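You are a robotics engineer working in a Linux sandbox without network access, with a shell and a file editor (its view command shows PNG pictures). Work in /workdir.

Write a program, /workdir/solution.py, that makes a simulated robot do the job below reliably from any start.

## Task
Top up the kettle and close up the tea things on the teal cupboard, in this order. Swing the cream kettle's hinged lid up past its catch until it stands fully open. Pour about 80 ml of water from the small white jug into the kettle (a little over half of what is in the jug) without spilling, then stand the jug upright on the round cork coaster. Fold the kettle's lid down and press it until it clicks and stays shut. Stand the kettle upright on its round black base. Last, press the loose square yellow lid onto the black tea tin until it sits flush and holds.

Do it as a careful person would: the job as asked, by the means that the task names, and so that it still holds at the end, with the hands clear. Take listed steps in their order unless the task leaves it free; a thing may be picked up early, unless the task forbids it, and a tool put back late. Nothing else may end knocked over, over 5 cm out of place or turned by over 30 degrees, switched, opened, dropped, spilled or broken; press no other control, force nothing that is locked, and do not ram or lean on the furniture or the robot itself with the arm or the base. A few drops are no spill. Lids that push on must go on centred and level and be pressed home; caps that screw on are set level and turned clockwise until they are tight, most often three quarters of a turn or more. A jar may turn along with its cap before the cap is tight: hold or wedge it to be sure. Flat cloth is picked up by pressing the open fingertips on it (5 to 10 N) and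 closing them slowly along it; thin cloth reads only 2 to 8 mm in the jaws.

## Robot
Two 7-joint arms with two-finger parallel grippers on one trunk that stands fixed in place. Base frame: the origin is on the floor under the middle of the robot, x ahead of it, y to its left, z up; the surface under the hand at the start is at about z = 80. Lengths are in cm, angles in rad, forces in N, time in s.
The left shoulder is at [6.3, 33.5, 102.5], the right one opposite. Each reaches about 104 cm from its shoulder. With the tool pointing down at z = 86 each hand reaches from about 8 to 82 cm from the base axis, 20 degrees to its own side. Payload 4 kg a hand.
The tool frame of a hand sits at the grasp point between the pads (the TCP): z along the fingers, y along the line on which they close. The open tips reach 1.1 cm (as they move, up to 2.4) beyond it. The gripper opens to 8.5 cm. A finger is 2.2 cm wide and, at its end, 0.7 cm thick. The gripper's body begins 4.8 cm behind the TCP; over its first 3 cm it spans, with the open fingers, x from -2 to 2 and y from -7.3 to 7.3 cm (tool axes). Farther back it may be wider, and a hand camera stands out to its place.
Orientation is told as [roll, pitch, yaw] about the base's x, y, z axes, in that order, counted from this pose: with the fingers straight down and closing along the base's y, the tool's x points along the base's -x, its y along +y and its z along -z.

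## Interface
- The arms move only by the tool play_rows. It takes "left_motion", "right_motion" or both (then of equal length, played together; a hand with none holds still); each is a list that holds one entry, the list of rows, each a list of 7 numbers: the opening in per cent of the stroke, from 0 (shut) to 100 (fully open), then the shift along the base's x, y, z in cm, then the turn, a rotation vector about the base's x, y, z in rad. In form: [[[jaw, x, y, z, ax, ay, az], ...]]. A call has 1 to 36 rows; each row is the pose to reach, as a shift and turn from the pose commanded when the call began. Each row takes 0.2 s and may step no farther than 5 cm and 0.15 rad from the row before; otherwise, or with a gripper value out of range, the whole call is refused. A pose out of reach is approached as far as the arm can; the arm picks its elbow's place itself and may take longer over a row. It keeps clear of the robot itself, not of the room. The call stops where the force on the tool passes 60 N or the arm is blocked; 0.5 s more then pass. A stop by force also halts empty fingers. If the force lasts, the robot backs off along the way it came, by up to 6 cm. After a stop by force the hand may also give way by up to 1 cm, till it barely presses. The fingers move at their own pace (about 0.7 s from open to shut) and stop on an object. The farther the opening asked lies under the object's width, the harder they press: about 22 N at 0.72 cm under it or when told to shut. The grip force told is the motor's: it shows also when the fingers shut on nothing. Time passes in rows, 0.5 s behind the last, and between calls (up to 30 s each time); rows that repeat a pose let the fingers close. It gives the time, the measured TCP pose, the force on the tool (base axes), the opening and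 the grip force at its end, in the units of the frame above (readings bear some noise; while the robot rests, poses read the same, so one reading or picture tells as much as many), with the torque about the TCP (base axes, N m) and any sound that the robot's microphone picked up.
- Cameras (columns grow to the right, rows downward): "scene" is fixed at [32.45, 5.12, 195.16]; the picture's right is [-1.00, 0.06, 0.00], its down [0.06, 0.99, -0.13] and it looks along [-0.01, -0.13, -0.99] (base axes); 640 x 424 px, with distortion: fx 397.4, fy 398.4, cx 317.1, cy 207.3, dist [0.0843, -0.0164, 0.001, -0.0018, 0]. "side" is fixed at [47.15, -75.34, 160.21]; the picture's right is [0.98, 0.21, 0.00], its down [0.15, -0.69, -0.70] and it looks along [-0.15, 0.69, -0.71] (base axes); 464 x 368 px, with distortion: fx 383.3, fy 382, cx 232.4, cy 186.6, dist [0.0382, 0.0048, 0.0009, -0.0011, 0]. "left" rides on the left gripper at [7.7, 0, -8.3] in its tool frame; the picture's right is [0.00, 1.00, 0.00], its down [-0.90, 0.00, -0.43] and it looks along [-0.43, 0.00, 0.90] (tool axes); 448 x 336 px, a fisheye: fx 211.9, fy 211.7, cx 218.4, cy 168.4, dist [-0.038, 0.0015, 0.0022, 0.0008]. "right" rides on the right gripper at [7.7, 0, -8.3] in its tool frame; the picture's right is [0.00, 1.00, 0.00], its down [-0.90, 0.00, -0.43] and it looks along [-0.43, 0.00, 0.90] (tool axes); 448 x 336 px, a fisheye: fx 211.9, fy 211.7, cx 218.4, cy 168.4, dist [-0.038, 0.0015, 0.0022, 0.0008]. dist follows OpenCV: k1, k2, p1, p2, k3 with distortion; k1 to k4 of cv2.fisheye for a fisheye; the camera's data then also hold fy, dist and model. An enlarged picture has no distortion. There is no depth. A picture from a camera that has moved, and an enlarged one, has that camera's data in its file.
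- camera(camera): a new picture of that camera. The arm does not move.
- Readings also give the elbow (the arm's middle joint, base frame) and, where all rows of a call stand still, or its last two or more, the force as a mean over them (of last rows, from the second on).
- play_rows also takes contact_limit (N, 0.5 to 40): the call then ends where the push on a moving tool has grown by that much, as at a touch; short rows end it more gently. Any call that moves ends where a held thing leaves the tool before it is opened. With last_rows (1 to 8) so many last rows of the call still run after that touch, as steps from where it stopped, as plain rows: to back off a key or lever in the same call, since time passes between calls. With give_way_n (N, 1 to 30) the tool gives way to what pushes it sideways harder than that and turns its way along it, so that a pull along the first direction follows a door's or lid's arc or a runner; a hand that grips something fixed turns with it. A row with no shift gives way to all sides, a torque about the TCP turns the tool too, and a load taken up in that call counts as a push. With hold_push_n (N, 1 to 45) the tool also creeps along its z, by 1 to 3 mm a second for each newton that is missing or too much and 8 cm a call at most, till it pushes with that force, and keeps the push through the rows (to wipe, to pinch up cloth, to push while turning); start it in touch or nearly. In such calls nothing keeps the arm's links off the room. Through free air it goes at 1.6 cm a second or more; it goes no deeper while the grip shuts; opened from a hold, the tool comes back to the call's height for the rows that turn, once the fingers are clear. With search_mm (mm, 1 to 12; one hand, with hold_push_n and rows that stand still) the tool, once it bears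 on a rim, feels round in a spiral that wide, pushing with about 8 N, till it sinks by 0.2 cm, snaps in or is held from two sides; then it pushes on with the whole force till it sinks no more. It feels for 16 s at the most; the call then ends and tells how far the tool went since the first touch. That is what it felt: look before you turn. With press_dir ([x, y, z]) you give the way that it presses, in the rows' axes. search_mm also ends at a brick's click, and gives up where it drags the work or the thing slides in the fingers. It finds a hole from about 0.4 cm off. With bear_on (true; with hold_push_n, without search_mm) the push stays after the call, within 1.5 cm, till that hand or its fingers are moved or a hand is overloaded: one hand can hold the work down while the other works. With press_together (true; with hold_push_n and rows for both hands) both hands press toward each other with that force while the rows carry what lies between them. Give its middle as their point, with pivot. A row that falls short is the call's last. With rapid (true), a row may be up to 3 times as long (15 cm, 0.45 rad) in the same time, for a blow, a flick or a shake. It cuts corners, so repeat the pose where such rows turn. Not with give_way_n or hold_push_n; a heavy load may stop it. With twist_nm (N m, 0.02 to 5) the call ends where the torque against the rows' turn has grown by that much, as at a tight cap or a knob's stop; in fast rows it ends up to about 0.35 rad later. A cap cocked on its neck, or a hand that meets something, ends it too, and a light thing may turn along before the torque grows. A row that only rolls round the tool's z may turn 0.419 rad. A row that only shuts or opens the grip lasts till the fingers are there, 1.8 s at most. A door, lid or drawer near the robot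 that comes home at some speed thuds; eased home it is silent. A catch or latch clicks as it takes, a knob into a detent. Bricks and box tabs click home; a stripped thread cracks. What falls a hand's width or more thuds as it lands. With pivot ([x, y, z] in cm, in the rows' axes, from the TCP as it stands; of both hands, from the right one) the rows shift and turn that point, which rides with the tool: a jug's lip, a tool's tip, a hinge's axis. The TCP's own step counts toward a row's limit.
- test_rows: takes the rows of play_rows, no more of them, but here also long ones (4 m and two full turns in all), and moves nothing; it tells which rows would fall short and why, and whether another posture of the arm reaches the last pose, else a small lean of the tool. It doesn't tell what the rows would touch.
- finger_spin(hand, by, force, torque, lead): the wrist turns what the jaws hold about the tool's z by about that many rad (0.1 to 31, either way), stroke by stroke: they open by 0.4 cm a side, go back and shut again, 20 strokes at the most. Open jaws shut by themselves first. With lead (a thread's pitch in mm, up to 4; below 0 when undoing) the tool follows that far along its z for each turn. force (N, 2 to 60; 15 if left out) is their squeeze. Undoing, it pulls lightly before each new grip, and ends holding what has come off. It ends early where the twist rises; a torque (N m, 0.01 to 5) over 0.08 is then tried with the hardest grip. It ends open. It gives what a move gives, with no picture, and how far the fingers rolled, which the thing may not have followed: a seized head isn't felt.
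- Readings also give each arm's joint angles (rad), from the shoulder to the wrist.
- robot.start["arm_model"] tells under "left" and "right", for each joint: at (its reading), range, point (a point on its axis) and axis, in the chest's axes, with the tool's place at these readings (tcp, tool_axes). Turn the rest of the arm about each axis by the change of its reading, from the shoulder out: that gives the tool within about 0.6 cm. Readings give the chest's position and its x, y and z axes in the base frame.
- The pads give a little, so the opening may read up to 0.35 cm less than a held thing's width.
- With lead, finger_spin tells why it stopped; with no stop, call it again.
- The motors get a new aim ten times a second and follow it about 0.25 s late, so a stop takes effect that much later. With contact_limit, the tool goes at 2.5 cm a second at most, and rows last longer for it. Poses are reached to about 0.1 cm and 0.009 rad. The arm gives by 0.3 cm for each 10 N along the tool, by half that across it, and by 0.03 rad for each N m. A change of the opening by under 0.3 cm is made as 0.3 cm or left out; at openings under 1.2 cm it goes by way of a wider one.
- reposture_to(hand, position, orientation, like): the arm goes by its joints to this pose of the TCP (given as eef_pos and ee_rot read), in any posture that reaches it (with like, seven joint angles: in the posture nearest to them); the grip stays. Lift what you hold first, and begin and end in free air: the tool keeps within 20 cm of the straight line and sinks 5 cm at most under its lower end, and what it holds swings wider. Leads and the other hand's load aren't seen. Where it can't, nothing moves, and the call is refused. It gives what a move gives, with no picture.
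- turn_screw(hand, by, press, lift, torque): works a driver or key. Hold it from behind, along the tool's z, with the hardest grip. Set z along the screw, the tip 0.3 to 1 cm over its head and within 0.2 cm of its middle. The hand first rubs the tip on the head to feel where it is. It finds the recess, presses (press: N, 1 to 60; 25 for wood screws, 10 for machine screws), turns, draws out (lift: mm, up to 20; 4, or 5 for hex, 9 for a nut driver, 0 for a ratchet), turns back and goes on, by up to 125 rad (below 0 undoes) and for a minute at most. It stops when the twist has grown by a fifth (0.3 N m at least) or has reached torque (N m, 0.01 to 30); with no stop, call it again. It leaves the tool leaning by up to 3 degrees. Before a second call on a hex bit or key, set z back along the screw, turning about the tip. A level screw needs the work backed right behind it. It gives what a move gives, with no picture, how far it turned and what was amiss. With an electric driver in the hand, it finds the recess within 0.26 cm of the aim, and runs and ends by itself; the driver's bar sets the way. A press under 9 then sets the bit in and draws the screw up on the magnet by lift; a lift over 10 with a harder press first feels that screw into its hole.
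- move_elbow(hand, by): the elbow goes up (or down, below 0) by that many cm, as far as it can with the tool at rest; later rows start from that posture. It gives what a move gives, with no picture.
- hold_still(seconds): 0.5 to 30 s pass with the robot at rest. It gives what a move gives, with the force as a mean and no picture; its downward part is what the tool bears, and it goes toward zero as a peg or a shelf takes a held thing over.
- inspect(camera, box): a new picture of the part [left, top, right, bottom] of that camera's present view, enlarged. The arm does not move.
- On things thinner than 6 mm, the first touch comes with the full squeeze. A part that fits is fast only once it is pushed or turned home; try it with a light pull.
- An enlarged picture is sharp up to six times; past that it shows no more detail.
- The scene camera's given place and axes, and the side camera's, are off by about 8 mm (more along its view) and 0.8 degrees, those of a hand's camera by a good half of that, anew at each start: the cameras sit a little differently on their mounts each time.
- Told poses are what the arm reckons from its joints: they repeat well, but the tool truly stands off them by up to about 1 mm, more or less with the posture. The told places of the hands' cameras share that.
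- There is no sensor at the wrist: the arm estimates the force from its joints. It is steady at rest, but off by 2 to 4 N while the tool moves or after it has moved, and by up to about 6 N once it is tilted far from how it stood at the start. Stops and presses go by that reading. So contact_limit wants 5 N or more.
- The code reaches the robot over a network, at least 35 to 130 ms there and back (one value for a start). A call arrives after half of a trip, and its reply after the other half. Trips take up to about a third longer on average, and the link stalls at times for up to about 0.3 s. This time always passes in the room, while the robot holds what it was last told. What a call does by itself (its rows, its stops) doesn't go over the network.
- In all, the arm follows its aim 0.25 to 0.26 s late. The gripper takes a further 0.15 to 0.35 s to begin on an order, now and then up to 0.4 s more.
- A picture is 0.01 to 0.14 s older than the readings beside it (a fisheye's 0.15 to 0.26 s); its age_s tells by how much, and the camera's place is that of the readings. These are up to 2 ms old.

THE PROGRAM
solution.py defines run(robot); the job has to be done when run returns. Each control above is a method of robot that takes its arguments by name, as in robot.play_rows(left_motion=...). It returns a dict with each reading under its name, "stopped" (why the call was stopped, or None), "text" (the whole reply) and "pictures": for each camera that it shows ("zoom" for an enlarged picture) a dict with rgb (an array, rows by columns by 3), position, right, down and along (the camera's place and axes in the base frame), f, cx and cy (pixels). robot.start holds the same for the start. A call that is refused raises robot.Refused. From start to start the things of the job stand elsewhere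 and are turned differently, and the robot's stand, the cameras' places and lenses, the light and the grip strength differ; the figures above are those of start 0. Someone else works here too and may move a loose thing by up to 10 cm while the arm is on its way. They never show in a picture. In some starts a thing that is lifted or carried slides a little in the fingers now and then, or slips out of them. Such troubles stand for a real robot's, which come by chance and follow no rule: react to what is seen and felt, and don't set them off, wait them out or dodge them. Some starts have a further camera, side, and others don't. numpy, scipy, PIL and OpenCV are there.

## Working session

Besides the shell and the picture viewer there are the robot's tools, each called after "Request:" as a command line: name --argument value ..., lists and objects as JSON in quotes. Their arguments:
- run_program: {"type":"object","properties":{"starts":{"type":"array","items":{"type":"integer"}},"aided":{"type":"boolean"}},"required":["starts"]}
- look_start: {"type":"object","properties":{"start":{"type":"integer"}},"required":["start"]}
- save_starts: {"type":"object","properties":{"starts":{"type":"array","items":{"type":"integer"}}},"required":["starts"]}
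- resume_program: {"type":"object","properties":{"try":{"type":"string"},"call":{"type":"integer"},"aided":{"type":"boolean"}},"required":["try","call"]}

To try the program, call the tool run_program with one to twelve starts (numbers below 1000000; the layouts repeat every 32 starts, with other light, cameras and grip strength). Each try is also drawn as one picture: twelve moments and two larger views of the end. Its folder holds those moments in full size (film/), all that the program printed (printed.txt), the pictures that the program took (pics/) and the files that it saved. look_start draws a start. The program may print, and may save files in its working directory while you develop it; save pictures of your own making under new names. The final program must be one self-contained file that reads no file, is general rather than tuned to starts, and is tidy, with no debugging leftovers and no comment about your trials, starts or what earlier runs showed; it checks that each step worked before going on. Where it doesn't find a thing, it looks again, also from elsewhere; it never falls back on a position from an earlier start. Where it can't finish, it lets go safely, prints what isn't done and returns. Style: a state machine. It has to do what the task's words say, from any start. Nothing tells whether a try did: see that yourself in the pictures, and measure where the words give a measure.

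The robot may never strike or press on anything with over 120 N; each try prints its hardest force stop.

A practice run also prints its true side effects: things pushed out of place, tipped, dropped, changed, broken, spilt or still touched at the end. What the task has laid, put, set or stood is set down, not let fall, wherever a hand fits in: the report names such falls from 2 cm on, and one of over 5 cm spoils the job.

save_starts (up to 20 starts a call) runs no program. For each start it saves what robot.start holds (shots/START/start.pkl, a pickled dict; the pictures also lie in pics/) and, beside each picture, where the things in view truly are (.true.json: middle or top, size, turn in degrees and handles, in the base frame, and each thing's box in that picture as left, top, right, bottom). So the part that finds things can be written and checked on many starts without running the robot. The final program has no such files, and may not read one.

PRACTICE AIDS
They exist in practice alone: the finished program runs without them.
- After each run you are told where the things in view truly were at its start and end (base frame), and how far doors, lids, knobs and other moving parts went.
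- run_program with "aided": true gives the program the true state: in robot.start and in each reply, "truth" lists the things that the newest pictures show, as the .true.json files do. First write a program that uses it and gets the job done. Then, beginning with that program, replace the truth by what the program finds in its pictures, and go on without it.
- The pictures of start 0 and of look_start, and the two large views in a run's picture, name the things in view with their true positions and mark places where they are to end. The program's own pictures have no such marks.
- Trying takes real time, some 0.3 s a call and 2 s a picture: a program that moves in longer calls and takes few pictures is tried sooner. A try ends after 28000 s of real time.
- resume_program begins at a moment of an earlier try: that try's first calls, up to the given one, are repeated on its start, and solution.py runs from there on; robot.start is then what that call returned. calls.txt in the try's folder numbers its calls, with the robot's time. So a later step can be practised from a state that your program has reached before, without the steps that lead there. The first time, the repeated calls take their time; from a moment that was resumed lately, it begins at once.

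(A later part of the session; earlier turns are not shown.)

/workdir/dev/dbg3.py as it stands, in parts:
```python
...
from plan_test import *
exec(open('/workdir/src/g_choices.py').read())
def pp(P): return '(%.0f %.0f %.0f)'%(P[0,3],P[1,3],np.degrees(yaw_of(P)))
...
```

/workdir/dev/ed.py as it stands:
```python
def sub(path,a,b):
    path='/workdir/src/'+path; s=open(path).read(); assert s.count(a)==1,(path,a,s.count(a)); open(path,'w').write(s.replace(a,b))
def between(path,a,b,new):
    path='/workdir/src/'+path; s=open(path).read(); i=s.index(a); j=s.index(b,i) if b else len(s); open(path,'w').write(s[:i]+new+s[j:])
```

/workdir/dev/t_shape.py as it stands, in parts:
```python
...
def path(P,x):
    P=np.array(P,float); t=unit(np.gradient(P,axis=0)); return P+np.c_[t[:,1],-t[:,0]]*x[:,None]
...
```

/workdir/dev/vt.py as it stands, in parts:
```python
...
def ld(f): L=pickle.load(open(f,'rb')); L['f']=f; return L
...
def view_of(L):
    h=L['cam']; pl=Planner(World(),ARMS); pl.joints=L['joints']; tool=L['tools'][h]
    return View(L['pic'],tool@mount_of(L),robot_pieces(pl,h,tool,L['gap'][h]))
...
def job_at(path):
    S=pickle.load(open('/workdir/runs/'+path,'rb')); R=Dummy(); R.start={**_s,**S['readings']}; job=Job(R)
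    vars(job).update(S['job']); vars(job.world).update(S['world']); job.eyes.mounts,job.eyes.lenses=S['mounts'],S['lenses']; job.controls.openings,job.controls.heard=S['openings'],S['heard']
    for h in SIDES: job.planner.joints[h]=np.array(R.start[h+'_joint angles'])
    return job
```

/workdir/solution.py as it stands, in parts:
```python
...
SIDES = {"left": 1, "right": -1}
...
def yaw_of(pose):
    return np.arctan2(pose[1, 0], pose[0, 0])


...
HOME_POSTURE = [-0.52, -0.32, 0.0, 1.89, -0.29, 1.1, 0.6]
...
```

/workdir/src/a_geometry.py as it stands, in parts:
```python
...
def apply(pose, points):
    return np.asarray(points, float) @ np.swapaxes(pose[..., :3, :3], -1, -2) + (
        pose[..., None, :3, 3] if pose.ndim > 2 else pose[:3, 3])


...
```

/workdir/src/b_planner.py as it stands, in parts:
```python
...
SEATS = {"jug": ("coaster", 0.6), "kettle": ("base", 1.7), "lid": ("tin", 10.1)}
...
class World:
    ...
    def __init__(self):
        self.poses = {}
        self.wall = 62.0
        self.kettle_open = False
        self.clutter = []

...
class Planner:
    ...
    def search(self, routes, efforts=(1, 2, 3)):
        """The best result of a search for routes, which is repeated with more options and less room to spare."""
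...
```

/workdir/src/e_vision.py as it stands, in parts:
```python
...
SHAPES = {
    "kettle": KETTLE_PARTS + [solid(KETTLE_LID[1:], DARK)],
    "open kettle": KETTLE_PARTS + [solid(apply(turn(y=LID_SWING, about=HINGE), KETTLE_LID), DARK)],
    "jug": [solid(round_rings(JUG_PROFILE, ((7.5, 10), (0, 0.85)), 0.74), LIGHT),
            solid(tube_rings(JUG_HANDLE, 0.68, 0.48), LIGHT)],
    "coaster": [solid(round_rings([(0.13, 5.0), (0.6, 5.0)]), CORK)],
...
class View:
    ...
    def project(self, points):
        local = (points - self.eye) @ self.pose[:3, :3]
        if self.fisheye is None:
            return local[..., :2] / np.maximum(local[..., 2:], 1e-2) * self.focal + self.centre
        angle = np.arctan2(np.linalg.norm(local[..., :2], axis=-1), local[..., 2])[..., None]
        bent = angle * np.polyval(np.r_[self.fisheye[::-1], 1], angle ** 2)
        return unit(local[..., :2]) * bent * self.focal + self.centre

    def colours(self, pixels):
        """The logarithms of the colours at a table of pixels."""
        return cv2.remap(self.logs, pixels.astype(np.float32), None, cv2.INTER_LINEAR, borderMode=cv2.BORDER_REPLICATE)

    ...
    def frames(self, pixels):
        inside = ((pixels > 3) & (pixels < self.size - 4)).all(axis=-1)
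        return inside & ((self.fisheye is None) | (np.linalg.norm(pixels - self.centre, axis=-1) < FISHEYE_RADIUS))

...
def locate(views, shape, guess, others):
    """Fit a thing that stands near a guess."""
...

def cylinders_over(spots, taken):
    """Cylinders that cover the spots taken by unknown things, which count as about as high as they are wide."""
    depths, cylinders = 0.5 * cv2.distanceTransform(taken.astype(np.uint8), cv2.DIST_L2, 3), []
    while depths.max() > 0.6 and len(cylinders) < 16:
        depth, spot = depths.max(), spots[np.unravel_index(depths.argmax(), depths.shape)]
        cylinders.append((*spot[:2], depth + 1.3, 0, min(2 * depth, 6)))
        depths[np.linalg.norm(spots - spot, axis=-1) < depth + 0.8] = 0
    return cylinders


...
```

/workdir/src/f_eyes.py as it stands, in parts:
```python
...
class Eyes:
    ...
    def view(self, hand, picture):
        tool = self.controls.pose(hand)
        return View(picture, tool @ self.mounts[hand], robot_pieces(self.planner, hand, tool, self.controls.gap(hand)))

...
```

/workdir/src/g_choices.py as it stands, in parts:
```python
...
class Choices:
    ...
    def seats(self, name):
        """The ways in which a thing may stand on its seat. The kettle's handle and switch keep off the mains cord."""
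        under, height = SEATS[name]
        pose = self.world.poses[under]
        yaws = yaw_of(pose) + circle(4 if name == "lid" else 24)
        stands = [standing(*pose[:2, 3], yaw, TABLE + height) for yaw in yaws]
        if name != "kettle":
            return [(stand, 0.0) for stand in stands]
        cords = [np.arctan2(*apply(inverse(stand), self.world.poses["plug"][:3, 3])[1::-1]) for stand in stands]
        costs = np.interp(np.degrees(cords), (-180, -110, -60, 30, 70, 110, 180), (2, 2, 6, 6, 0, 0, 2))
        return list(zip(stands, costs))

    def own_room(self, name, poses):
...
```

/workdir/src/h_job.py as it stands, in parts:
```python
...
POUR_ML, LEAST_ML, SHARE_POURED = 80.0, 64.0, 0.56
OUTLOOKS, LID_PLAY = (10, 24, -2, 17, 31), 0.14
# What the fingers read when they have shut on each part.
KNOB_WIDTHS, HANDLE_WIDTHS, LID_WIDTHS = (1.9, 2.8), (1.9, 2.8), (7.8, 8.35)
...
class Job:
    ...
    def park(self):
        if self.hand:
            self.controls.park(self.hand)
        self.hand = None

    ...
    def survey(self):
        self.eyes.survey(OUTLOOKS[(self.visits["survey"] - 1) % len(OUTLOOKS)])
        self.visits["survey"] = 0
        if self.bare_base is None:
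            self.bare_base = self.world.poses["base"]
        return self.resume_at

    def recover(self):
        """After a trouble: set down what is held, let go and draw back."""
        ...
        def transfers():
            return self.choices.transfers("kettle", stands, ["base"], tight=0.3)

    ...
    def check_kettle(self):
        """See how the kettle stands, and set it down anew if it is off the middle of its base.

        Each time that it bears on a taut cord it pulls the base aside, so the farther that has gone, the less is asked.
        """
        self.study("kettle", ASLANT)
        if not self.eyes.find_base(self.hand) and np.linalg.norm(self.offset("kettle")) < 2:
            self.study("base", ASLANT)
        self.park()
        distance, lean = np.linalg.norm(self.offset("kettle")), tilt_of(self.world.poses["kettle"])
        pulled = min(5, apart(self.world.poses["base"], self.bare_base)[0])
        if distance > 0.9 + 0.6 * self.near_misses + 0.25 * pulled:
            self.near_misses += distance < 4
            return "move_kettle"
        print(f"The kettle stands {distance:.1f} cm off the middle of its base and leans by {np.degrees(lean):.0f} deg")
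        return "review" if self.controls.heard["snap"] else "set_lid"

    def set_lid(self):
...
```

View /workdir/v/m.png

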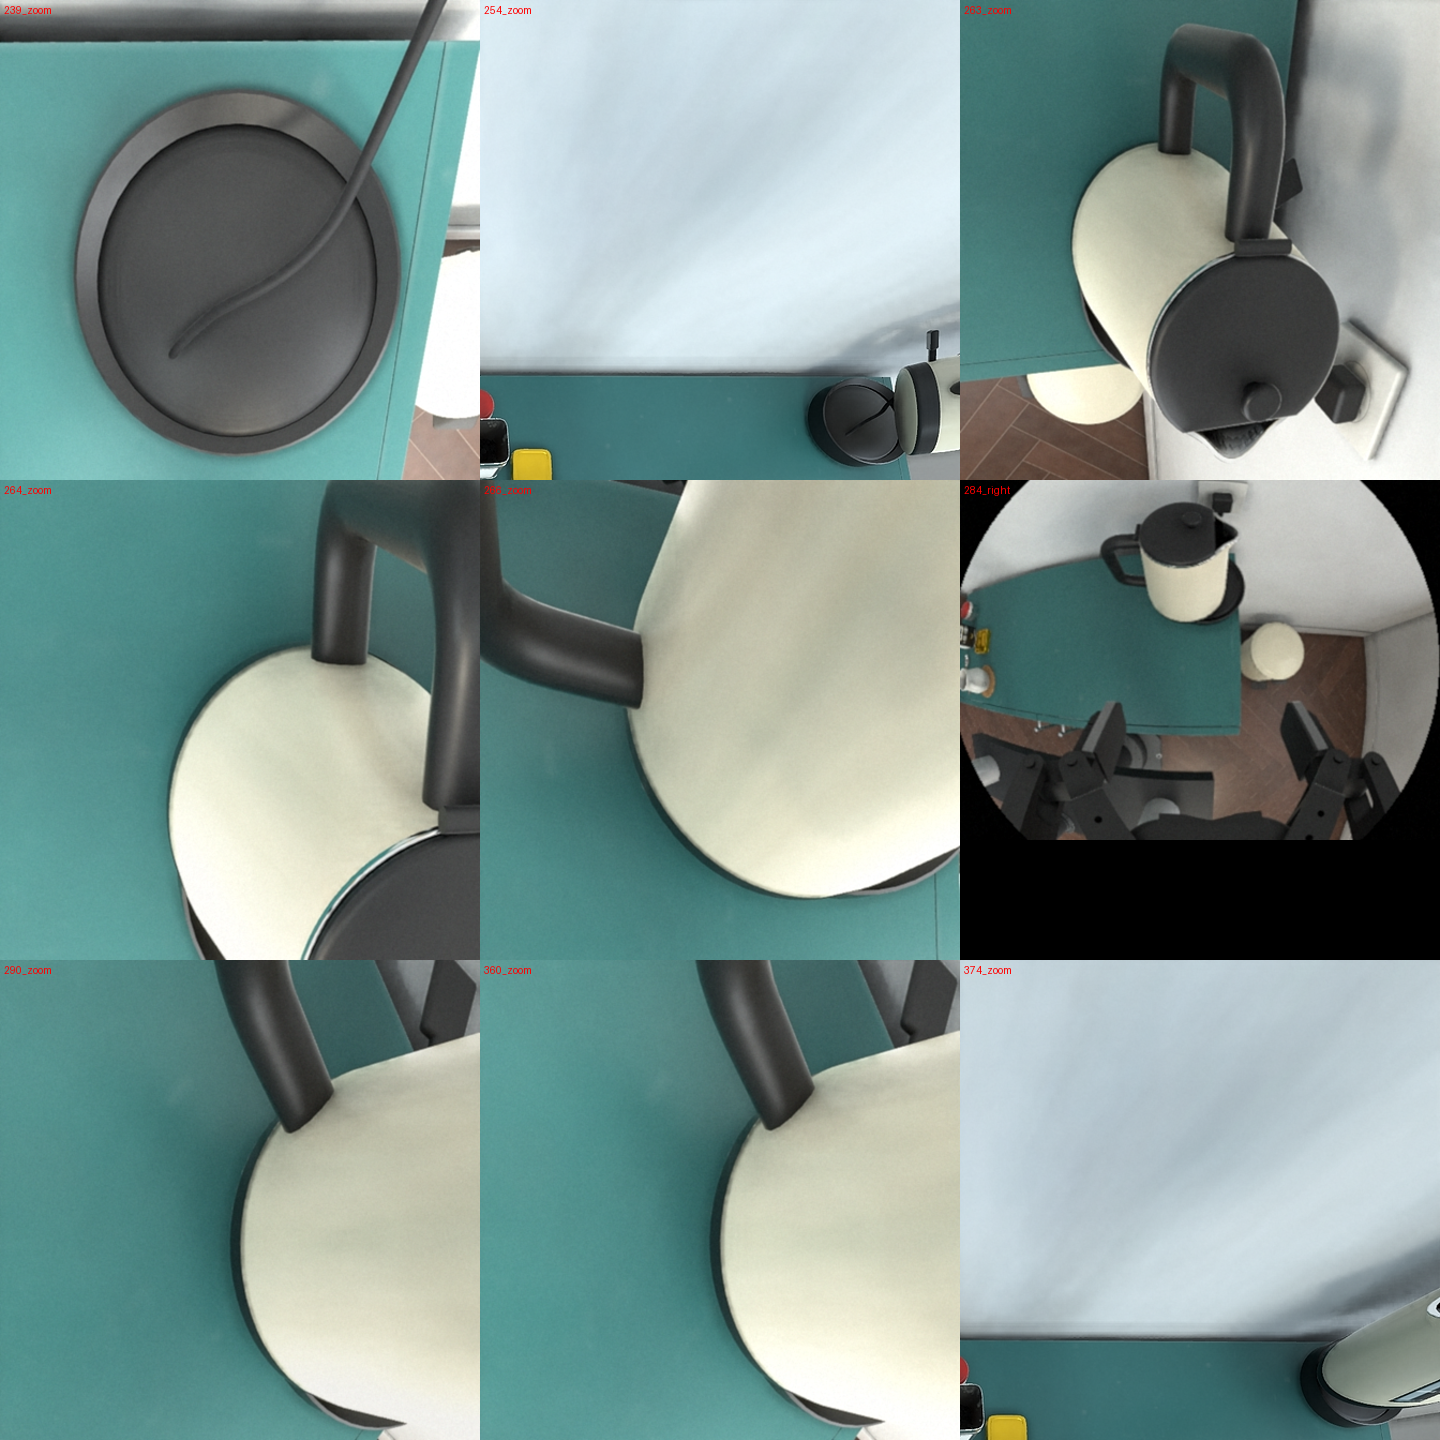

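```bash
cd /workdir; python - <<'E'
import sys; sys.path.insert(0,'dev')
from ed import *
sub('e_vision.py','''def cylinders_over(spots, taken):''','''def streak_length(view, middle, radius):
    """For how many cm a streak as wide as a cord runs over a round, level face that is otherwise plain."""
    steps = np.arange(-radius - 1, radius + 1, 0.1)
    offsets = np.stack(np.meshgrid(steps, steps, [0.0]), axis=-1)[:, :, 0]
    pixels = view.project(middle + offsets)
    shade = view.colours(pixels).mean(axis=-1)
    creases = abs(cv2.GaussianBlur(shade, (0, 0), 1.0) - cv2.GaussianBlur(shade, (0, 0), 3.0)) > 0.015
    creases &= (np.linalg.norm(offsets, axis=-1) < radius) & view.frames(pixels)
    boxes = cv2.connectedComponentsWithStats(creases.astype(np.uint8))[2][1:]
    return 0.1 * np.hypot(boxes[:, 2], boxes[:, 3]).max(initial=0)


def cylinders_over(spots, taken):''')
E
cat > dev/x12.py <<'E'
exec(open('/workdir/dev/vt.py').read())
rows=[]
for f in sorted(glob.glob('runs/*/pic*study_base.pkl')):
    try: A=ld(f)
    except Exception: continue
    if 'poses' not in A or 'base' not in A['poses'] or A['poses']['kettle'][2,3]>80.5: continue
    try: v=view_of(A)
    except Exception as e: continue
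    P=A['poses']['base']; P=locate([v],SHAPES['base'],P,[]).pose
    n=int(f.split('start')[1].split('/')[0])
    rows.append((n%32,n,streak_length(v,apply(P,(0,0,1.7)),6.5)))
for k in range(32): print(k,' '.join('%d:%.1f'%(n,l) for m,n,l in rows if m==k))
E
time python dev/x12.py
```

```text
0 64:0.3 96:1.1 128:0.6 128:1.6 128:0.9
1 65:0.6 97:0.6 129:0.6 129:0.6 129:0.6
2 66:0.6 66:1.3 66:0.7 66:0.8 66:1.4 130:0.5 130:1.2
3 35:5.7 67:5.4 67:5.5 99:5.7
4 68:0.8 100:0.9 132:1.0 132:0.6 132:0.9
5 101:0.4 133:0.7 165:0.4
6 70:0.4 102:1.6 134:0.4
7 71:0.6 103:1.2
8 72:9.9 72:10.2 72:10.2 104:10.1 104:9.8
9 41:1.5 105:0.6 169:0.6
10 74:1.0 74:0.7 74:0.9 106:0.7
11 75:0.6 107:0.5
12 76:0.9 76:1.8
13 109:0.7
14 110:3.9 110:1.6
15 111:0.4
16 80:11.1 80:11.5 80:11.5 80:11.0 80:11.4 112:11.5 112:11.4 112:11.5
17 113:1.1
18 82:13.0 82:13.0 82:12.9 82:12.9 82:13.1 82:12.9 82:13.0 114:12.9 114:13.1 114:13.0 114:13.0 114:13.0 178:12.9 18:13.0 18:13.0 18:13.0 18:13.0 82:12.9 82:12.9 114:13.3 114:13.0
19 115:0.3
20 116:0.9
21 85:1.3 117:1.3
22 118:1.0
23 119:0.1
24 88:1.1 120:0.8
25 121:0.8 121:0.4
26 122:0.9
27 123:0.5 123:0.4
28 124:0.3
29 125:0.9
30 126:0.3
31 127:0.9
real	0m2.168s
user	0m1.767s
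sys	0m0.153s
```

```bash
cd /workdir; python - <<'E'
import sys; sys.path.insert(0,'dev')
from ed import *
sub('b_planner.py','''        self.kettle_open = False
''','''        self.kettle_open = self.cord_on_base = False
''')
sub('g_choices.py','''        """The ways in which a thing may stand on its seat. The kettle's handle and switch keep off the mains cord."""
''','''        """The ways in which a thing may stand on its seat.

        The kettle's handle and switch keep off the mains cord. So must its toe, if the cord lies across the base.
        """
''')
sub('g_choices.py','''        return list(zip(stands, costs))
''','''        return [(stand, cost) for stand, cost, cord in zip(stands, costs, np.degrees(cords))
                if 40 < cord < 105 or not self.world.cord_on_base]
''')
sub('h_job.py','''            self.bare_base = self.world.poses["base"]
        self.park()
''','''            self.bare_base = self.world.poses["base"]
            self.world.cord_on_base = streak_length(self.eyes.last_view, apply(self.bare_base, DISH), 6.5) > 3
        self.park()
''')
sub('h_job.py','''OUTLOOKS, LID_PLAY = (10, 24, -2, 17, 31), 0.14
''','''OUTLOOKS, LID_PLAY, DISH = (10, 24, -2, 17, 31), 0.14, (0, 0, SEATS["kettle"][1])
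''')
sub('h_job.py','''        return "review" if self.controls.heard["snap"] else "set_lid"
''','''        if self.world.cord_on_base and lean > 0.04:
            print("It rests on the mains cord, which lies across the base")
        return "review" if self.controls.heard["snap"] else "set_lid"
''')
E
./build.sh; diff keep_056.py solution.py; awk 'length>120' solution.py | wc -l; cp solution.py keep_057.py; python - <<'E'
exec(open('/workdir/dev/vt.py').read())
for f in ('039_start99/state099.pkl','039_start104/state108.pkl','039_start112/state104.pkl','039_start114/state126.pkl','052_start114/state052.pkl','052_start114/state085.pkl'):
    job=job_at(f); P,C,W=job.planner,job.choices,job.world; W.cord_on_base=True
    for h in SIDES: P.joints[h]=np.array(HOME_POSTURE)
    st=C.seats('kettle'); r=P.search(lambda:C.transfers('kettle',st,['base'],tight=.3))
    print(f,len(st),r and '%.1f yaw %.0f'%(r[0].cost+r[1].cost,np.degrees(yaw_of(r[1].detail[0]))))
E
```

```text
1833 solution.py
184c184
<         self.kettle_open = False
---
>         self.kettle_open = self.cord_on_base = False
939a940,951
> def streak_length(view, middle, radius):
>     """For how many cm a streak as wide as a cord runs over a round, level face that is otherwise plain."""
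>     steps = np.arange(-radius - 1, radius + 1, 0.1)
>     offsets = np.stack(np.meshgrid(steps, steps, [0.0]), axis=-1)[:, :, 0]
>     pixels = view.project(middle + offsets)
>     shade = view.colours(pixels).mean(axis=-1)
>     creases = abs(cv2.GaussianBlur(shade, (0, 0), 1.0) - cv2.GaussianBlur(shade, (0, 0), 3.0)) > 0.015
>     creases &= (np.linalg.norm(offsets, axis=-1) < radius) & view.frames(pixels)
>     boxes = cv2.connectedComponentsWithStats(creases.astype(np.uint8))[2][1:]
>     return 0.1 * np.hypot(boxes[:, 2], boxes[:, 3]).max(initial=0)
> 
> 
1289c1301,1304
<         """The ways in which a thing may stand on its seat. The kettle's handle and switch keep off the mains cord."""
---
>         """The ways in which a thing may stand on its seat.
> 
>         The kettle's handle and switch keep off the mains cord. So must its toe, if the cord lies across the base.
>         """
1298c1313,1314
<         return list(zip(stands, costs))
---
>         return [(stand, cost) for stand, cost, cord in zip(stands, costs, np.degrees(cords))
>                 if 40 < cord < 105 or not self.world.cord_on_base]
1398c1414
< OUTLOOKS, LID_PLAY = (10, 24, -2, 17, 31), 0.14
---
> OUTLOOKS, LID_PLAY, DISH = (10, 24, -2, 17, 31), 0.14, (0, 0, SEATS["kettle"][1])
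1709a1726
>             self.world.cord_on_base = streak_length(self.eyes.last_view, apply(self.bare_base, DISH), 6.5) > 3
1744a1762,1763
>         if self.world.cord_on_base and lean > 0.04:
>             print("It rests on the mains cord, which lies across the base")
0
039_start99/state099.pkl 4 5.9 yaw -102
039_start104/state108.pkl 5 2.1 yaw -105
039_start112/state104.pkl 5 1.4 yaw -108
039_start114/state126.pkl 5 4.1 yaw -103
052_start114/state052.pkl 4 4.0 yaw -90
052_start114/state085.pkl 5 3.9 yaw -102
```

Request:
run_program --starts '[274,306,338,227,232,240]'

```text
start 274: the program ran to its end; ended at 428 s after 199 calls; force stops 0; side effects: none; picture: runs/057_start274/film.png
truly, at the start (base frame, cm): kettle lid middle [59.3, -13.8, 99.9], turned to -0.0 degrees (shut 0.0, open 82.0); milk jug middle [40.1, -3.9, 85.0], turned -169.0 degrees; kettle middle [59.0, -11.0, 89.8], turned 96.0 degrees; coaster middle [38.5, 23.1, 80.3], turned 150.0 degrees; electric kettle base top [59.9, -39.0, 81.8], turned 142.0 degrees; tea tin middle [52.8, 37.4, 85.6], turned 3.0 degrees; lid middle [51.0, 27.0, 80.9], turned 0.0 degrees
truly, at the end (base frame, cm): kettle lid middle [59.9, -38.1, 102.8], turned to -0.0 degrees (shut 0.0, open 82.0); milk jug middle [37.3, 21.9, 85.6], turned -135.0 degrees; kettle middle [60.9, -40.7, 92.7], turned -103.0 degrees; coaster middle [38.5, 23.1, 80.3], turned 149.0 degrees; electric kettle base top [63.3, -39.0, 81.8], turned 144.0 degrees; tea tin middle [52.9, 37.4, 85.6], turned 4.0 degrees; lid middle [52.9, 37.4, 90.7], turned 3.0 degrees; kettle switch middle [52.3, -40.8, 83.6], turned to -0.0 degrees (shut 0.0, open 14.0); teaspoon middle [40.0, 37.0, 80.7], turned 10.0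 degrees; kettle plug middle [71.8, -46.0, 98.0], turned -90.0 degrees; dial middle [62.0, 38.0, 84.8], turned to 0.0 degrees (shut 0.0, open 355.0); kettle cord middle [64.7, -41.0, 85.1]; teapot middle [44.6, 75.0, 91.9], turned 0.0 degrees; kitchen timer middle [62.0, 38.0, 81.7], turned -90.0 degrees; kettle base middle [63.3, -39.0, 81.3], turned 54.0 degrees
truly, parts that move: kettle lid turns from 0 (shut) to 82 (open) degrees: -0 at the start, -0 to 82 on the way, -0 at the end; dial turns from 0 (shut) to 355 (open) degrees: 0 at the start, 0 to 0 on the way, 0 at the end; kettle switch turns from 0 (shut) to 14 (open) degrees: -0 at the start, -0 to -0 on the way, -0 at the end; left tea cupboard door turns from 0 (shut) to 108 (open) degrees: 0 at the start, 0 to 0 on the way, 0 at the end
Poured: 79 of 140 ml
Poured: 82 of 140 ml
The kettle stands 1.2 cm off the middle of its base and leans by 10 deg
It rests on the mains cord, which lies across the base
Done: the kettle's lid clicked shut and the tin's lid snapped home

start 306: the program ran to its end; ended at 479 s after 227 calls; force stops 0; side effects: none; picture: runs/057_start306/film.png
truly, at the start (base frame, cm): kettle lid middle [59.3, -13.8, 99.9], turned to -0.0 degrees (shut 0.0, open 82.0); milk jug middle [40.1, -3.9, 85.0], turned -169.0 degrees; kettle middle [59.0, -11.0, 89.8], turned 96.0 degrees; coaster middle [38.5, 23.1, 80.3], turned 150.0 degrees; electric kettle base top [59.9, -39.0, 81.8], turned 142.0 degrees; tea tin middle [52.8, 37.4, 85.6], turned 3.0 degrees; lid middle [51.0, 27.0, 80.9], turned 0.0 degrees
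truly, at the end (base frame, cm): kettle lid middle [62.5, -38.5, 102.6], turned to -0.0 degrees (shut 0.0, open 82.0); milk jug middle [36.7, 24.0, 85.6], turned 156.0 degrees; kettle middle [62.6, -41.7, 92.7], turned -100.0 degrees; coaster middle [38.5, 23.1, 80.3], turned 150.0 degrees; electric kettle base top [64.0, -40.1, 81.9], turned 151.0 degrees; tea tin middle [52.8, 37.4, 85.6], turned 3.0 degrees; lid middle [52.8, 37.4, 90.7], turned 3.0 degrees; kettle switch middle [53.2, -42.6, 84.5], turned to 0.0 degrees (shut 0.0, open 14.0); teaspoon middle [40.0, 37.0, 80.7], turned 10.0 degrees; kettle plug middle [71.8, -46.0, 98.0], turned -90.0 degrees; dial middle [62.0, 38.0, 84.8], turned to 0.0 degrees (shut 0.0, open 355.0); kettle cord middle [64.7, -42.5, 85.0]; teapot middle [44.6, 75.0, 91.9], turned 0.0 degrees; kitchen timer middle [62.0, 38.0, 81.7], turned -90.0 degrees; kettle base middle [64.0, -40.0, 81.4], turned 61.0 degrees
truly, parts that move: kettle lid turns from 0 (shut) to 82 (open) degrees: -0 at the start, -0 to 82 on the way, -0 at the end; dial turns from 0 (shut) to 355 (open) degrees: 0 at the start, 0 to 0 on the way, 0 at the end; kettle switch turns from 0 (shut) to 14 (open) degrees: -0 at the start, -0 to -0 on the way, 0 at the end; left tea cupboard door turns from 0 (shut) to 108 (open) degrees: 0 at the start, 0 to 0 on the way, 0 at the end
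Poured: 82 of 140 ml
The kettle stands 0.9 cm off the middle of its base and leans by 4 deg
It rests on the mains cord, which lies across the base
Done: the kettle's lid clicked shut and the tin's lid snapped home

start 338: the program ran to its end; ended at 549 s after 257 calls; force stops 0; side effects: none; picture: runs/057_start338/film.png
truly, at the start (base frame, cm): kettle lid middle [59.3, -13.8, 99.9], turned to -0.0 degrees (shut 0.0, open 82.0); milk jug middle [40.1, -3.9, 85.0], turned -169.0 degrees; kettle middle [59.0, -11.0, 89.8], turned 96.0 degrees; coaster middle [38.5, 23.1, 80.3], turned 150.0 degrees; electric kettle base top [59.9, -39.0, 81.8], turned 142.0 degrees; tea tin middle [52.8, 37.4, 85.6], turned 3.0 degrees; lid middle [51.0, 27.0, 80.9], turned 0.0 degrees
truly, at the end (base frame, cm): kettle lid middle [63.9, -37.8, 102.5], turned to -0.0 degrees (shut 0.0, open 82.0); milk jug middle [37.1, 24.3, 85.6], turned 141.0 degrees; kettle middle [63.6, -41.4, 92.7], turned -97.0 degrees; coaster middle [38.5, 23.1, 80.3], turned 149.0 degrees; electric kettle base top [64.0, -40.1, 81.9], turned 154.0 degrees; tea tin middle [53.0, 37.3, 85.6], turned 4.0 degrees; lid middle [53.0, 37.3, 90.7], turned 4.0 degrees; kettle switch middle [53.9, -43.3, 85.1], turned to 0.0 degrees (shut 0.0, open 14.0); teaspoon middle [40.0, 37.0, 80.7], turned 10.0 degrees; kettle plug middle [71.8, -46.0, 98.0], turned -90.0 degrees; dial middle [62.0, 38.0, 84.8], turned to 0.0 degrees (shut 0.0, open 355.0); kettle cord middle [64.8, -42.8, 85.0]; teapot middle [44.6, 75.0, 91.9], turned 0.0 degrees; kitchen timer middle [62.0, 38.0, 81.7], turned -90.0 degrees; kettle base middle [63.9, -40.1, 81.4], turned 64.0 degrees
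truly, parts that move: kettle lid turns from 0 (shut) to 82 (open) degrees: -0 at the start, -0 to 82 on the way, -0 at the end; dial turns from 0 (shut) to 355 (open) degrees: 0 at the start, 0 to 0 on the way, 0 at the end; kettle switch turns from 0 (shut) to 14 (open) degrees: -0 at the start, -0 to -0 on the way, 0 at the end; left tea cupboard door turns from 0 (shut) to 108 (open) degrees: 0 at the start, 0 to 0 on the way, 0 at the end
Poured: 82 of 141 ml
The kettle stands 0.8 cm off the middle of its base and leans by 5 deg
It rests on the mains cord, which lies across the base
press_lid: the yellow lid has not snapped home
Done: the kettle's lid clicked shut and the tin's lid snapped home

start 227: the program ran to its end; ended at 795 s after 346 calls; force stops 0; side effects: none; picture: runs/057_start227/film.png
truly, at the start (base frame, cm): kettle lid middle [50.3, -11.1, 99.9], turned to -0.0 degrees (shut 0.0, open 82.0); milk jug middle [39.9, 7.8, 85.0], turned -29.0 degrees; kettle middle [47.6, -10.2, 89.8], turned 163.0 degrees; coaster middle [33.2, 24.9, 80.3], turned -170.0 degrees; electric kettle base top [58.4, -33.6, 81.9], turned 179.0 degrees; tea tin middle [54.8, 8.2, 85.6], turned -97.0 degrees; kettle switch middle [48.1, -0.2, 82.2], turned to -0.0 degrees (shut 0.0, open 14.0); lid middle [46.0, 27.0, 80.9], turned 0.0 degrees
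truly, at the end (base frame, cm): kettle lid middle [60.1, -32.7, 102.0], turned to -0.0 degrees (shut 0.0, open 82.0); milk jug middle [35.2, 24.4, 85.6], turned -21.0 degrees; kettle middle [58.5, -35.6, 92.0], turned -108.0 degrees; coaster middle [33.2, 24.9, 80.3], turned -170.0 degrees; electric kettle base top [58.6, -33.4, 81.9], turned 177.0 degrees; tea tin middle [54.9, 8.1, 85.6], turned -97.0 degrees; kettle switch middle [48.1, -35.0, 85.1], turned to 0.0 degrees (shut 0.0, open 14.0); kettle plug middle [66.8, -46.0, 98.0], turned -90.0 degrees; teaspoon middle [35.0, 37.0, 80.7], turned 10.0 degrees; dial middle [57.0, 38.0, 84.8], turned to 0.0 degrees (shut 0.0, open 355.0); kettle cord middle [58.8, -41.0, 85.3]; kitchen timer middle [57.0, 38.0, 81.7], turned -90.0 degrees; teapot middle [39.6, 75.0, 91.9], turned 0.0 degrees; kettle base middle [58.6, -33.4, 81.4], turned 87.0 degrees
truly, parts that move: kettle lid turns from 0 (shut) to 82 (open) degrees: -0 at the start, -0 to 82 on the way, -0 at the end; kettle switch turns from 0 (shut) to 14 (open) degrees: -0 at the start, -0 to -0 on the way, 0 at the end; dial turns from 0 (shut) to 355 (open) degrees: 0 at the start, 0 to 0 on the way, 0 at the end; left tea cupboard door turns from 0 (shut) to 108 (open) degrees: 0 at the start, 0 to 0 on the way, 0 at the end
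pour: the jug has slid in the fingers
take_jug: the jug has slid in the fingers
pour: the jug has slid in the fingers
Poured: 79 of 141 ml
The kettle stands 0.4 cm off the middle of its base and leans by 4 deg
It rests on the mains cord, which lies across the base
press_lid: the yellow lid has not snapped home
Done: the kettle's lid clicked shut and the tin's lid snapped home

start 232: the program ran to its end; ended at 475 s after 213 calls; force stops 0; side effects: none; picture: runs/057_start232/film.png
truly, at the start (base frame, cm): kettle lid middle [54.8, -17.6, 99.9], turned to -0.0 degrees (shut 0.0, open 82.0); milk jug middle [44.5, 5.3, 85.0], turned 58.0 degrees; kettle middle [56.4, -19.9, 89.8], turned -56.0 degrees; coaster middle [31.2, 15.9, 80.3], turned 175.0 degrees; electric kettle base top [54.9, -44.0, 81.9], turned 168.0 degrees; tea tin middle [58.5, 12.3, 85.6], turned 99.0 degrees; kettle switch middle [49.7, -27.3, 82.2], turned to -0.0 degrees (shut 0.0, open 14.0); lid middle [46.0, 22.0, 80.9], turned 0.0 degrees
truly, at the end (base frame, cm): kettle lid middle [57.2, -43.3, 102.4], turned to -0.0 degrees (shut 0.0, open 82.0); milk jug middle [30.3, 17.6, 85.6], turned 120.0 degrees; kettle middle [57.3, -46.8, 92.5], turned -92.0 degrees; coaster middle [31.2, 15.9, 80.3], turned 175.0 degrees; electric kettle base top [57.6, -45.2, 81.9], turned 165.0 degrees; tea tin middle [58.7, 12.2, 85.6], turned 99.0 degrees; kettle switch middle [47.8, -49.4, 84.8], turned to 0.0 degrees (shut 0.0, open 14.0); kettle plug middle [66.8, -51.0, 98.0], turned -90.0 degrees; teaspoon middle [35.0, 32.0, 80.7], turned 10.0 degrees; teapot middle [39.6, 70.0, 91.9], turned 0.0 degrees; dial middle [57.0, 33.0, 84.8], turned to 0.0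 degrees (shut 0.0, open 355.0); kettle cord middle [59.1, -48.4, 84.9]; kettle base middle [57.5, -45.2, 81.4], turned 75.0 degrees; kitchen timer middle [57.0, 33.0, 81.7], turned -90.0 degrees; lid middle [58.7, 12.2, 90.7], turned -81.0 degrees
truly, parts that move: kettle lid turns from 0 (shut) to 82 (open) degrees: -0 at the start, -0 to 82 on the way, -0 at the end; kettle switch turns from 0 (shut) to 14 (open) degrees: -0 at the start, -0 to -0 on the way, 0 at the end; dial turns from 0 (shut) to 355 (open) degrees: 0 at the start, 0 to 0 on the way, 0 at the end; left tea cupboard door turns from 0 (shut) to 108 (open) degrees: 0 at the start, 0 to 0 on the way, 0 at the end
Poured: 80 of 142 ml
The kettle stands 1.1 cm off the middle of its base and leans by 4 deg
It rests on the mains cord, which lies across the base
Done: the kettle's lid clicked shut and the tin's lid snapped home

start 240: the program ran to its end; ended at 396 s after 178 calls; force stops 0; side effects: none; picture: runs/057_start240/film.png
truly, at the start (base frame, cm): kettle lid middle [39.8, -8.2, 99.9], turned to -0.0 degrees (shut 0.0, open 82.0); milk jug middle [44.7, 8.9, 85.0], turned 43.0 degrees; kettle middle [39.5, -11.0, 89.8], turned -96.0 degrees; coaster middle [31.5, 24.9, 80.3], turned 87.0 degrees; electric kettle base top [52.5, -35.1, 81.7], turned -177.0 degrees; tea tin middle [60.0, 0.9, 85.6], turned -3.0 degrees; kettle switch middle [29.6, -12.4, 82.2], turned to -0.0 degrees (shut 0.0, open 14.0); lid middle [46.0, 27.0, 80.9], turned 0.0 degrees
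truly, at the end (base frame, cm): kettle lid middle [53.4, -35.0, 101.9], turned to -0.0 degrees (shut 0.0, open 82.0); milk jug middle [30.3, 26.5, 85.6], turned 123.0 degrees; kettle middle [51.9, -38.0, 92.0], turned -114.0 degrees; coaster middle [31.5, 24.9, 80.3], turned 87.0 degrees; electric kettle base top [53.9, -35.9, 81.7], turned -168.0 degrees; tea tin middle [60.0, 0.8, 85.6], turned -3.0 degrees; kettle switch middle [41.8, -36.7, 84.7], turned to 0.0 degrees (shut 0.0, open 14.0); kettle plug middle [66.8, -46.0, 98.0], turned -90.0 degrees; kettle cord middle [56.4, -42.5, 85.6]; teaspoon middle [35.0, 37.0, 80.7], turned 10.0 degrees; dial middle [57.0, 38.0, 84.8], turned to 0.0 degrees (shut 0.0, open 355.0); kettle base middle [53.9, -35.9, 81.1], turned 102.0 degrees; kitchen timer middle [57.0, 38.0, 81.7], turned -90.0 degrees; teapot middle [39.6, 75.0, 91.9], turned 0.0 degrees
truly, parts that move: kettle lid turns from 0 (shut) to 82 (open) degrees: -0 at the start, -0 to 82 on the way, -0 at the end; kettle switch turns from 0 (shut) to 14 (open) degrees: -0 at the start, -0 to -0 on the way, 0 at the end; dial turns from 0 (shut) to 355 (open) degrees: 0 at the start, 0 to 0 on the way, 0 at the end; left tea cupboard door turns from 0 (shut) to 108 (open) degrees: 0 at the start, 0 to 0 on the way, 0 at the end
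Poured: 84 of 143 ml
The kettle stands 1.2 cm off the middle of its base and leans by 3 deg
It rests on the mains cord, which lies across the base
Done: the kettle's lid clicked shut and the tin's lid snapped home
```

```bash
cd /workdir; for s in 274 306 338 227; do echo == $s; awk '$1>=120{printf "%s:%s ",$1,substr($4,1,2)}' runs/057_start$s/calls.txt | tail -c 1100; echo; ls runs/057_start$s/pics | grep png | tail -34 | tr '\n' ' '; echo; done
```

```text
== 274
120:te 121:pl 122:in 123:pl 124:pl 125:pl 126:pl 127:pl 128:pl 129:pl 130:pl 131:in 132:pl 133:in 134:pl 135:re 136:pl 137:pl 138:in 139:pl 140:pl 141:pl 142:pl 143:in 144:in 145:te 146:pl 147:pl 148:in 149:in 150:pl 151:pl 152:pl 153:pl 154:pl 155:pl 156:in 157:in 158:pl 159:pl 160:pl 161:in 162:pl 163:pl 164:pl 165:in 166:pl 167:pl 168:pl 169:in 170:pl 171:pl 172:pl 173:pl 174:in 175:te 176:pl 177:in 178:in 179:pl 180:pl 181:in 182:pl 183:pl 184:pl 185:in 186:pl 187:pl 188:te 189:pl 190:pl 191:pl 192:pl 193:pl 194:in 195:pl 196:re 197:pl 198:in 199:in 
092_zoom.png 095_zoom.png 096_zoom.png 103_zoom.png 106_zoom.png 114_zoom.png 117_zoom.png 124_zoom.png 130_zoom.png 133_zoom.png 134_zoom.png 140_zoom.png 141_zoom.png 149_zoom.png 159_zoom.png 161_zoom.png 167_zoom.png 172_zoom.png 173_zoom.png 178_zoom.png 179_zoom.png 187_zoom.png 188_zoom.png 192_zoom.png 197_zoom.png 201_zoom.png 207_zoom.png 210_zoom.png 211_zoom.png 214_zoom.png 218_zoom.png 228_zoom.png 232_zoom.png 233_zoom.png 
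== 306
120:pl 121:pl 122:pl 123:in 124:in 125:te 126:pl 127:pl 128:in 129:in 130:pl 131:pl 132:pl 133:pl 134:pl 135:pl 136:in 137:in 138:pl 139:re 140:pl 141:pl 142:in 143:pl 144:pl 145:pl 146:pl 147:in 148:te 149:pl 150:in 151:in 152:pl 153:pl 154:pl 155:pl 156:pl 157:pl 158:pl 159:in 160:in 161:pl 162:pl 163:pl 164:in 165:pl 166:pl 167:pl 168:in 169:pl 170:pl 171:pl 172:in 173:pl 174:pl 175:pl 176:pl 177:in 178:te 179:pl 180:in 181:in 182:pl 183:pl 184:in 185:pl 186:pl 187:pl 188:in 189:pl 190:pl 191:pl 192:in 193:pl 194:pl 195:pl 196:in 197:pl 198:pl 199:pl 200:in 201:pl 202:pl 203:pl 204:in 205:pl 206:pl 207:pl 208:in 209:pl 210:pl 211:pl 212:in 213:pl 214:re 215:pl 216:te 217:pl 218:pl 219:pl 220:pl 221:pl 222:in 223:pl 224:re 225:pl 226:in 227:in 
118_zoom.png 126_zoom.png 137_zoom.png 139_zoom.png 145_zoom.png 151_zoom.png 152_zoom.png 156_zoom.png 157_zoom.png 165_zoom.png 166_zoom.png 172_zoom.png 178_zoom.png 181_zoom.png 182_zoom.png 191_zoom.png 192_zoom.png 196_zoom.png 201_zoom.png 205_zoom.png 211_zoom.png 214_zoom.png 215_zoom.png 218_zoom.png 222_zoom.png 227_zoom.png 231_zoom.png 235_zoom.png 239_zoom.png 244_zoom.png 248_zoom.png 259_zoom.png 263_zoom.png 264_zoom.png 
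== 338
120:pl 121:in 122:in 123:te 124:pl 125:pl 126:in 127:in 128:pl 129:pl 130:pl 131:pl 132:pl 133:pl 134:in 135:in 136:pl 137:pl 138:pl 139:in 140:pl 141:pl 142:pl 143:pl 144:in 145:te 146:pl 147:in 148:in 149:pl 150:pl 151:pl 152:pl 153:pl 154:pl 155:pl 156:in 157:in 158:pl 159:re 160:pl 161:pl 162:in 163:pl 164:pl 165:pl 166:in 167:pl 168:pl 169:pl 170:in 171:pl 172:pl 173:pl 174:pl 175:in 176:te 177:pl 178:in 179:in 180:pl 181:pl 182:in 183:pl 184:pl 185:pl 186:in 187:pl 188:pl 189:pl 190:in 191:pl 192:pl 193:pl 194:in 195:pl 196:re 197:pl 198:te 199:pl 200:pl 201:pl 202:pl 203:pl 204:in 205:pl 206:re 207:pl 208:pl 209:pl 210:pl 211:ca 212:pl 213:re 214:pl 215:ca 216:pl 217:ca 218:pl 219:re 220:pl 221:ca 222:pl 223:in 224:pl 225:pl 226:pl 227:in 228:pl 229:pl 230:pl 231:pl 232:in 233:te 234:pl 235:in 236:in 237:pl 238:pl 239:in 240:pl 241:pl 242:pl 243:in 244:pl 245:pl 246:te 247:pl 248:pl 249:pl 250:pl 251:pl 252:in 253:pl 254:re 255:pl 256:in 257:in 
156_zoom.png 164_zoom.png 165_zoom.png 169_zoom.png 175_zoom.png 178_zoom.png 179_zoom.png 188_zoom.png 189_zoom.png 195_zoom.png 199_zoom.png 203_zoom.png 209_zoom.png 212_zoom.png 213_zoom.png 216_zoom.png 221_zoom.png 225_zoom.png 229_zoom.png 240_zoom.png 248_left.png 252_left.png 254_right.png 258_right.png 261_zoom.png 265_zoom.png 270_zoom.png 273_zoom.png 274_zoom.png 277_zoom.png 282_zoom.png 291_zoom.png 295_zoom.png 296_zoom.png 
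== 227
 190:in 191:te 192:pl 193:in 194:in 195:pl 196:pl 197:pl 198:pl 199:in 200:te 201:pl 202:in 203:in 204:pl 205:pl 206:pl 207:pl 208:pl 209:pl 210:in 211:in 212:pl 213:pl 214:re 215:pl 216:te 217:pl 218:in 219:pl 220:pl 221:pl 222:pl 223:pl 224:pl 225:pl 226:pl 227:in 228:pl 229:in 230:pl 231:re 232:pl 233:pl 234:in 235:pl 236:pl 237:pl 238:pl 239:in 240:in 241:te 242:pl 243:in 244:in 245:in 246:pl 247:pl 248:pl 249:pl 250:pl 251:pl 252:in 253:in 254:pl 255:pl 256:pl 257:in 258:pl 259:pl 260:pl 261:in 262:pl 263:pl 264:pl 265:in 266:pl 267:pl 268:pl 269:pl 270:in 271:te 272:pl 273:in 274:in 275:pl 276:pl 277:in 278:pl 279:pl 280:pl 281:in 282:pl 283:pl 284:te 285:pl 286:pl 287:pl 288:pl 289:pl 290:in 291:pl 292:re 293:pl 294:pl 295:pl 296:pl 297:ca 298:pl 299:pl 300:ca 301:pl 302:ca 303:pl 304:pl 305:ca 306:pl 307:in 308:pl 309:pl 310:pl 311:in 312:pl 313:pl 314:pl 315:pl 316:in 317:te 318:pl 319:in 320:in 321:pl 322:pl 323:in 324:pl 325:pl 326:pl 327:in 328:pl 329:pl 330:pl 331:in 332:pl 333:re 334:pl 335:te 336:pl 337:pl 338:pl 339:pl 340:pl 341:in 342:pl 343:re 344:pl 345:in 346:in 
265_zoom.png 267_zoom.png 272_zoom.png 278_zoom.png 279_zoom.png 282_zoom.png 283_zoom.png 284_zoom.png 291_zoom.png 292_zoom.png 297_zoom.png 301_zoom.png 305_zoom.png 310_zoom.png 314_zoom.png 315_zoom.png 318_zoom.png 322_zoom.png 331_zoom.png 339_left.png 342_left.png 344_right.png 347_right.png 350_zoom.png 354_zoom.png 359_zoom.png 362_zoom.png 363_zoom.png 366_zoom.png 370_zoom.png 375_zoom.png 385_zoom.png 389_zoom.png 390_zoom.png 
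```

```bash
cd /workdir; ls; cmp solution.py keep_057.py && echo same; grep -n "near_misses" src/h_job.py
```

```text
__pycache__
build.sh
dev
grid.py
keep_041.py
keep_047.py
keep_051.py
keep_056.py
keep_057.py
last.sh
mont.py
pics
runs
shots
solution.py
src
start0
t.py
tab.py
v
same
24:        self.first_fill, self.short_pours, self.near_misses = None, 0, 0
348:        if distance > 0.9 + 0.6 * self.near_misses + 0.25 * pulled:
349:            self.near_misses += distance < 4
```

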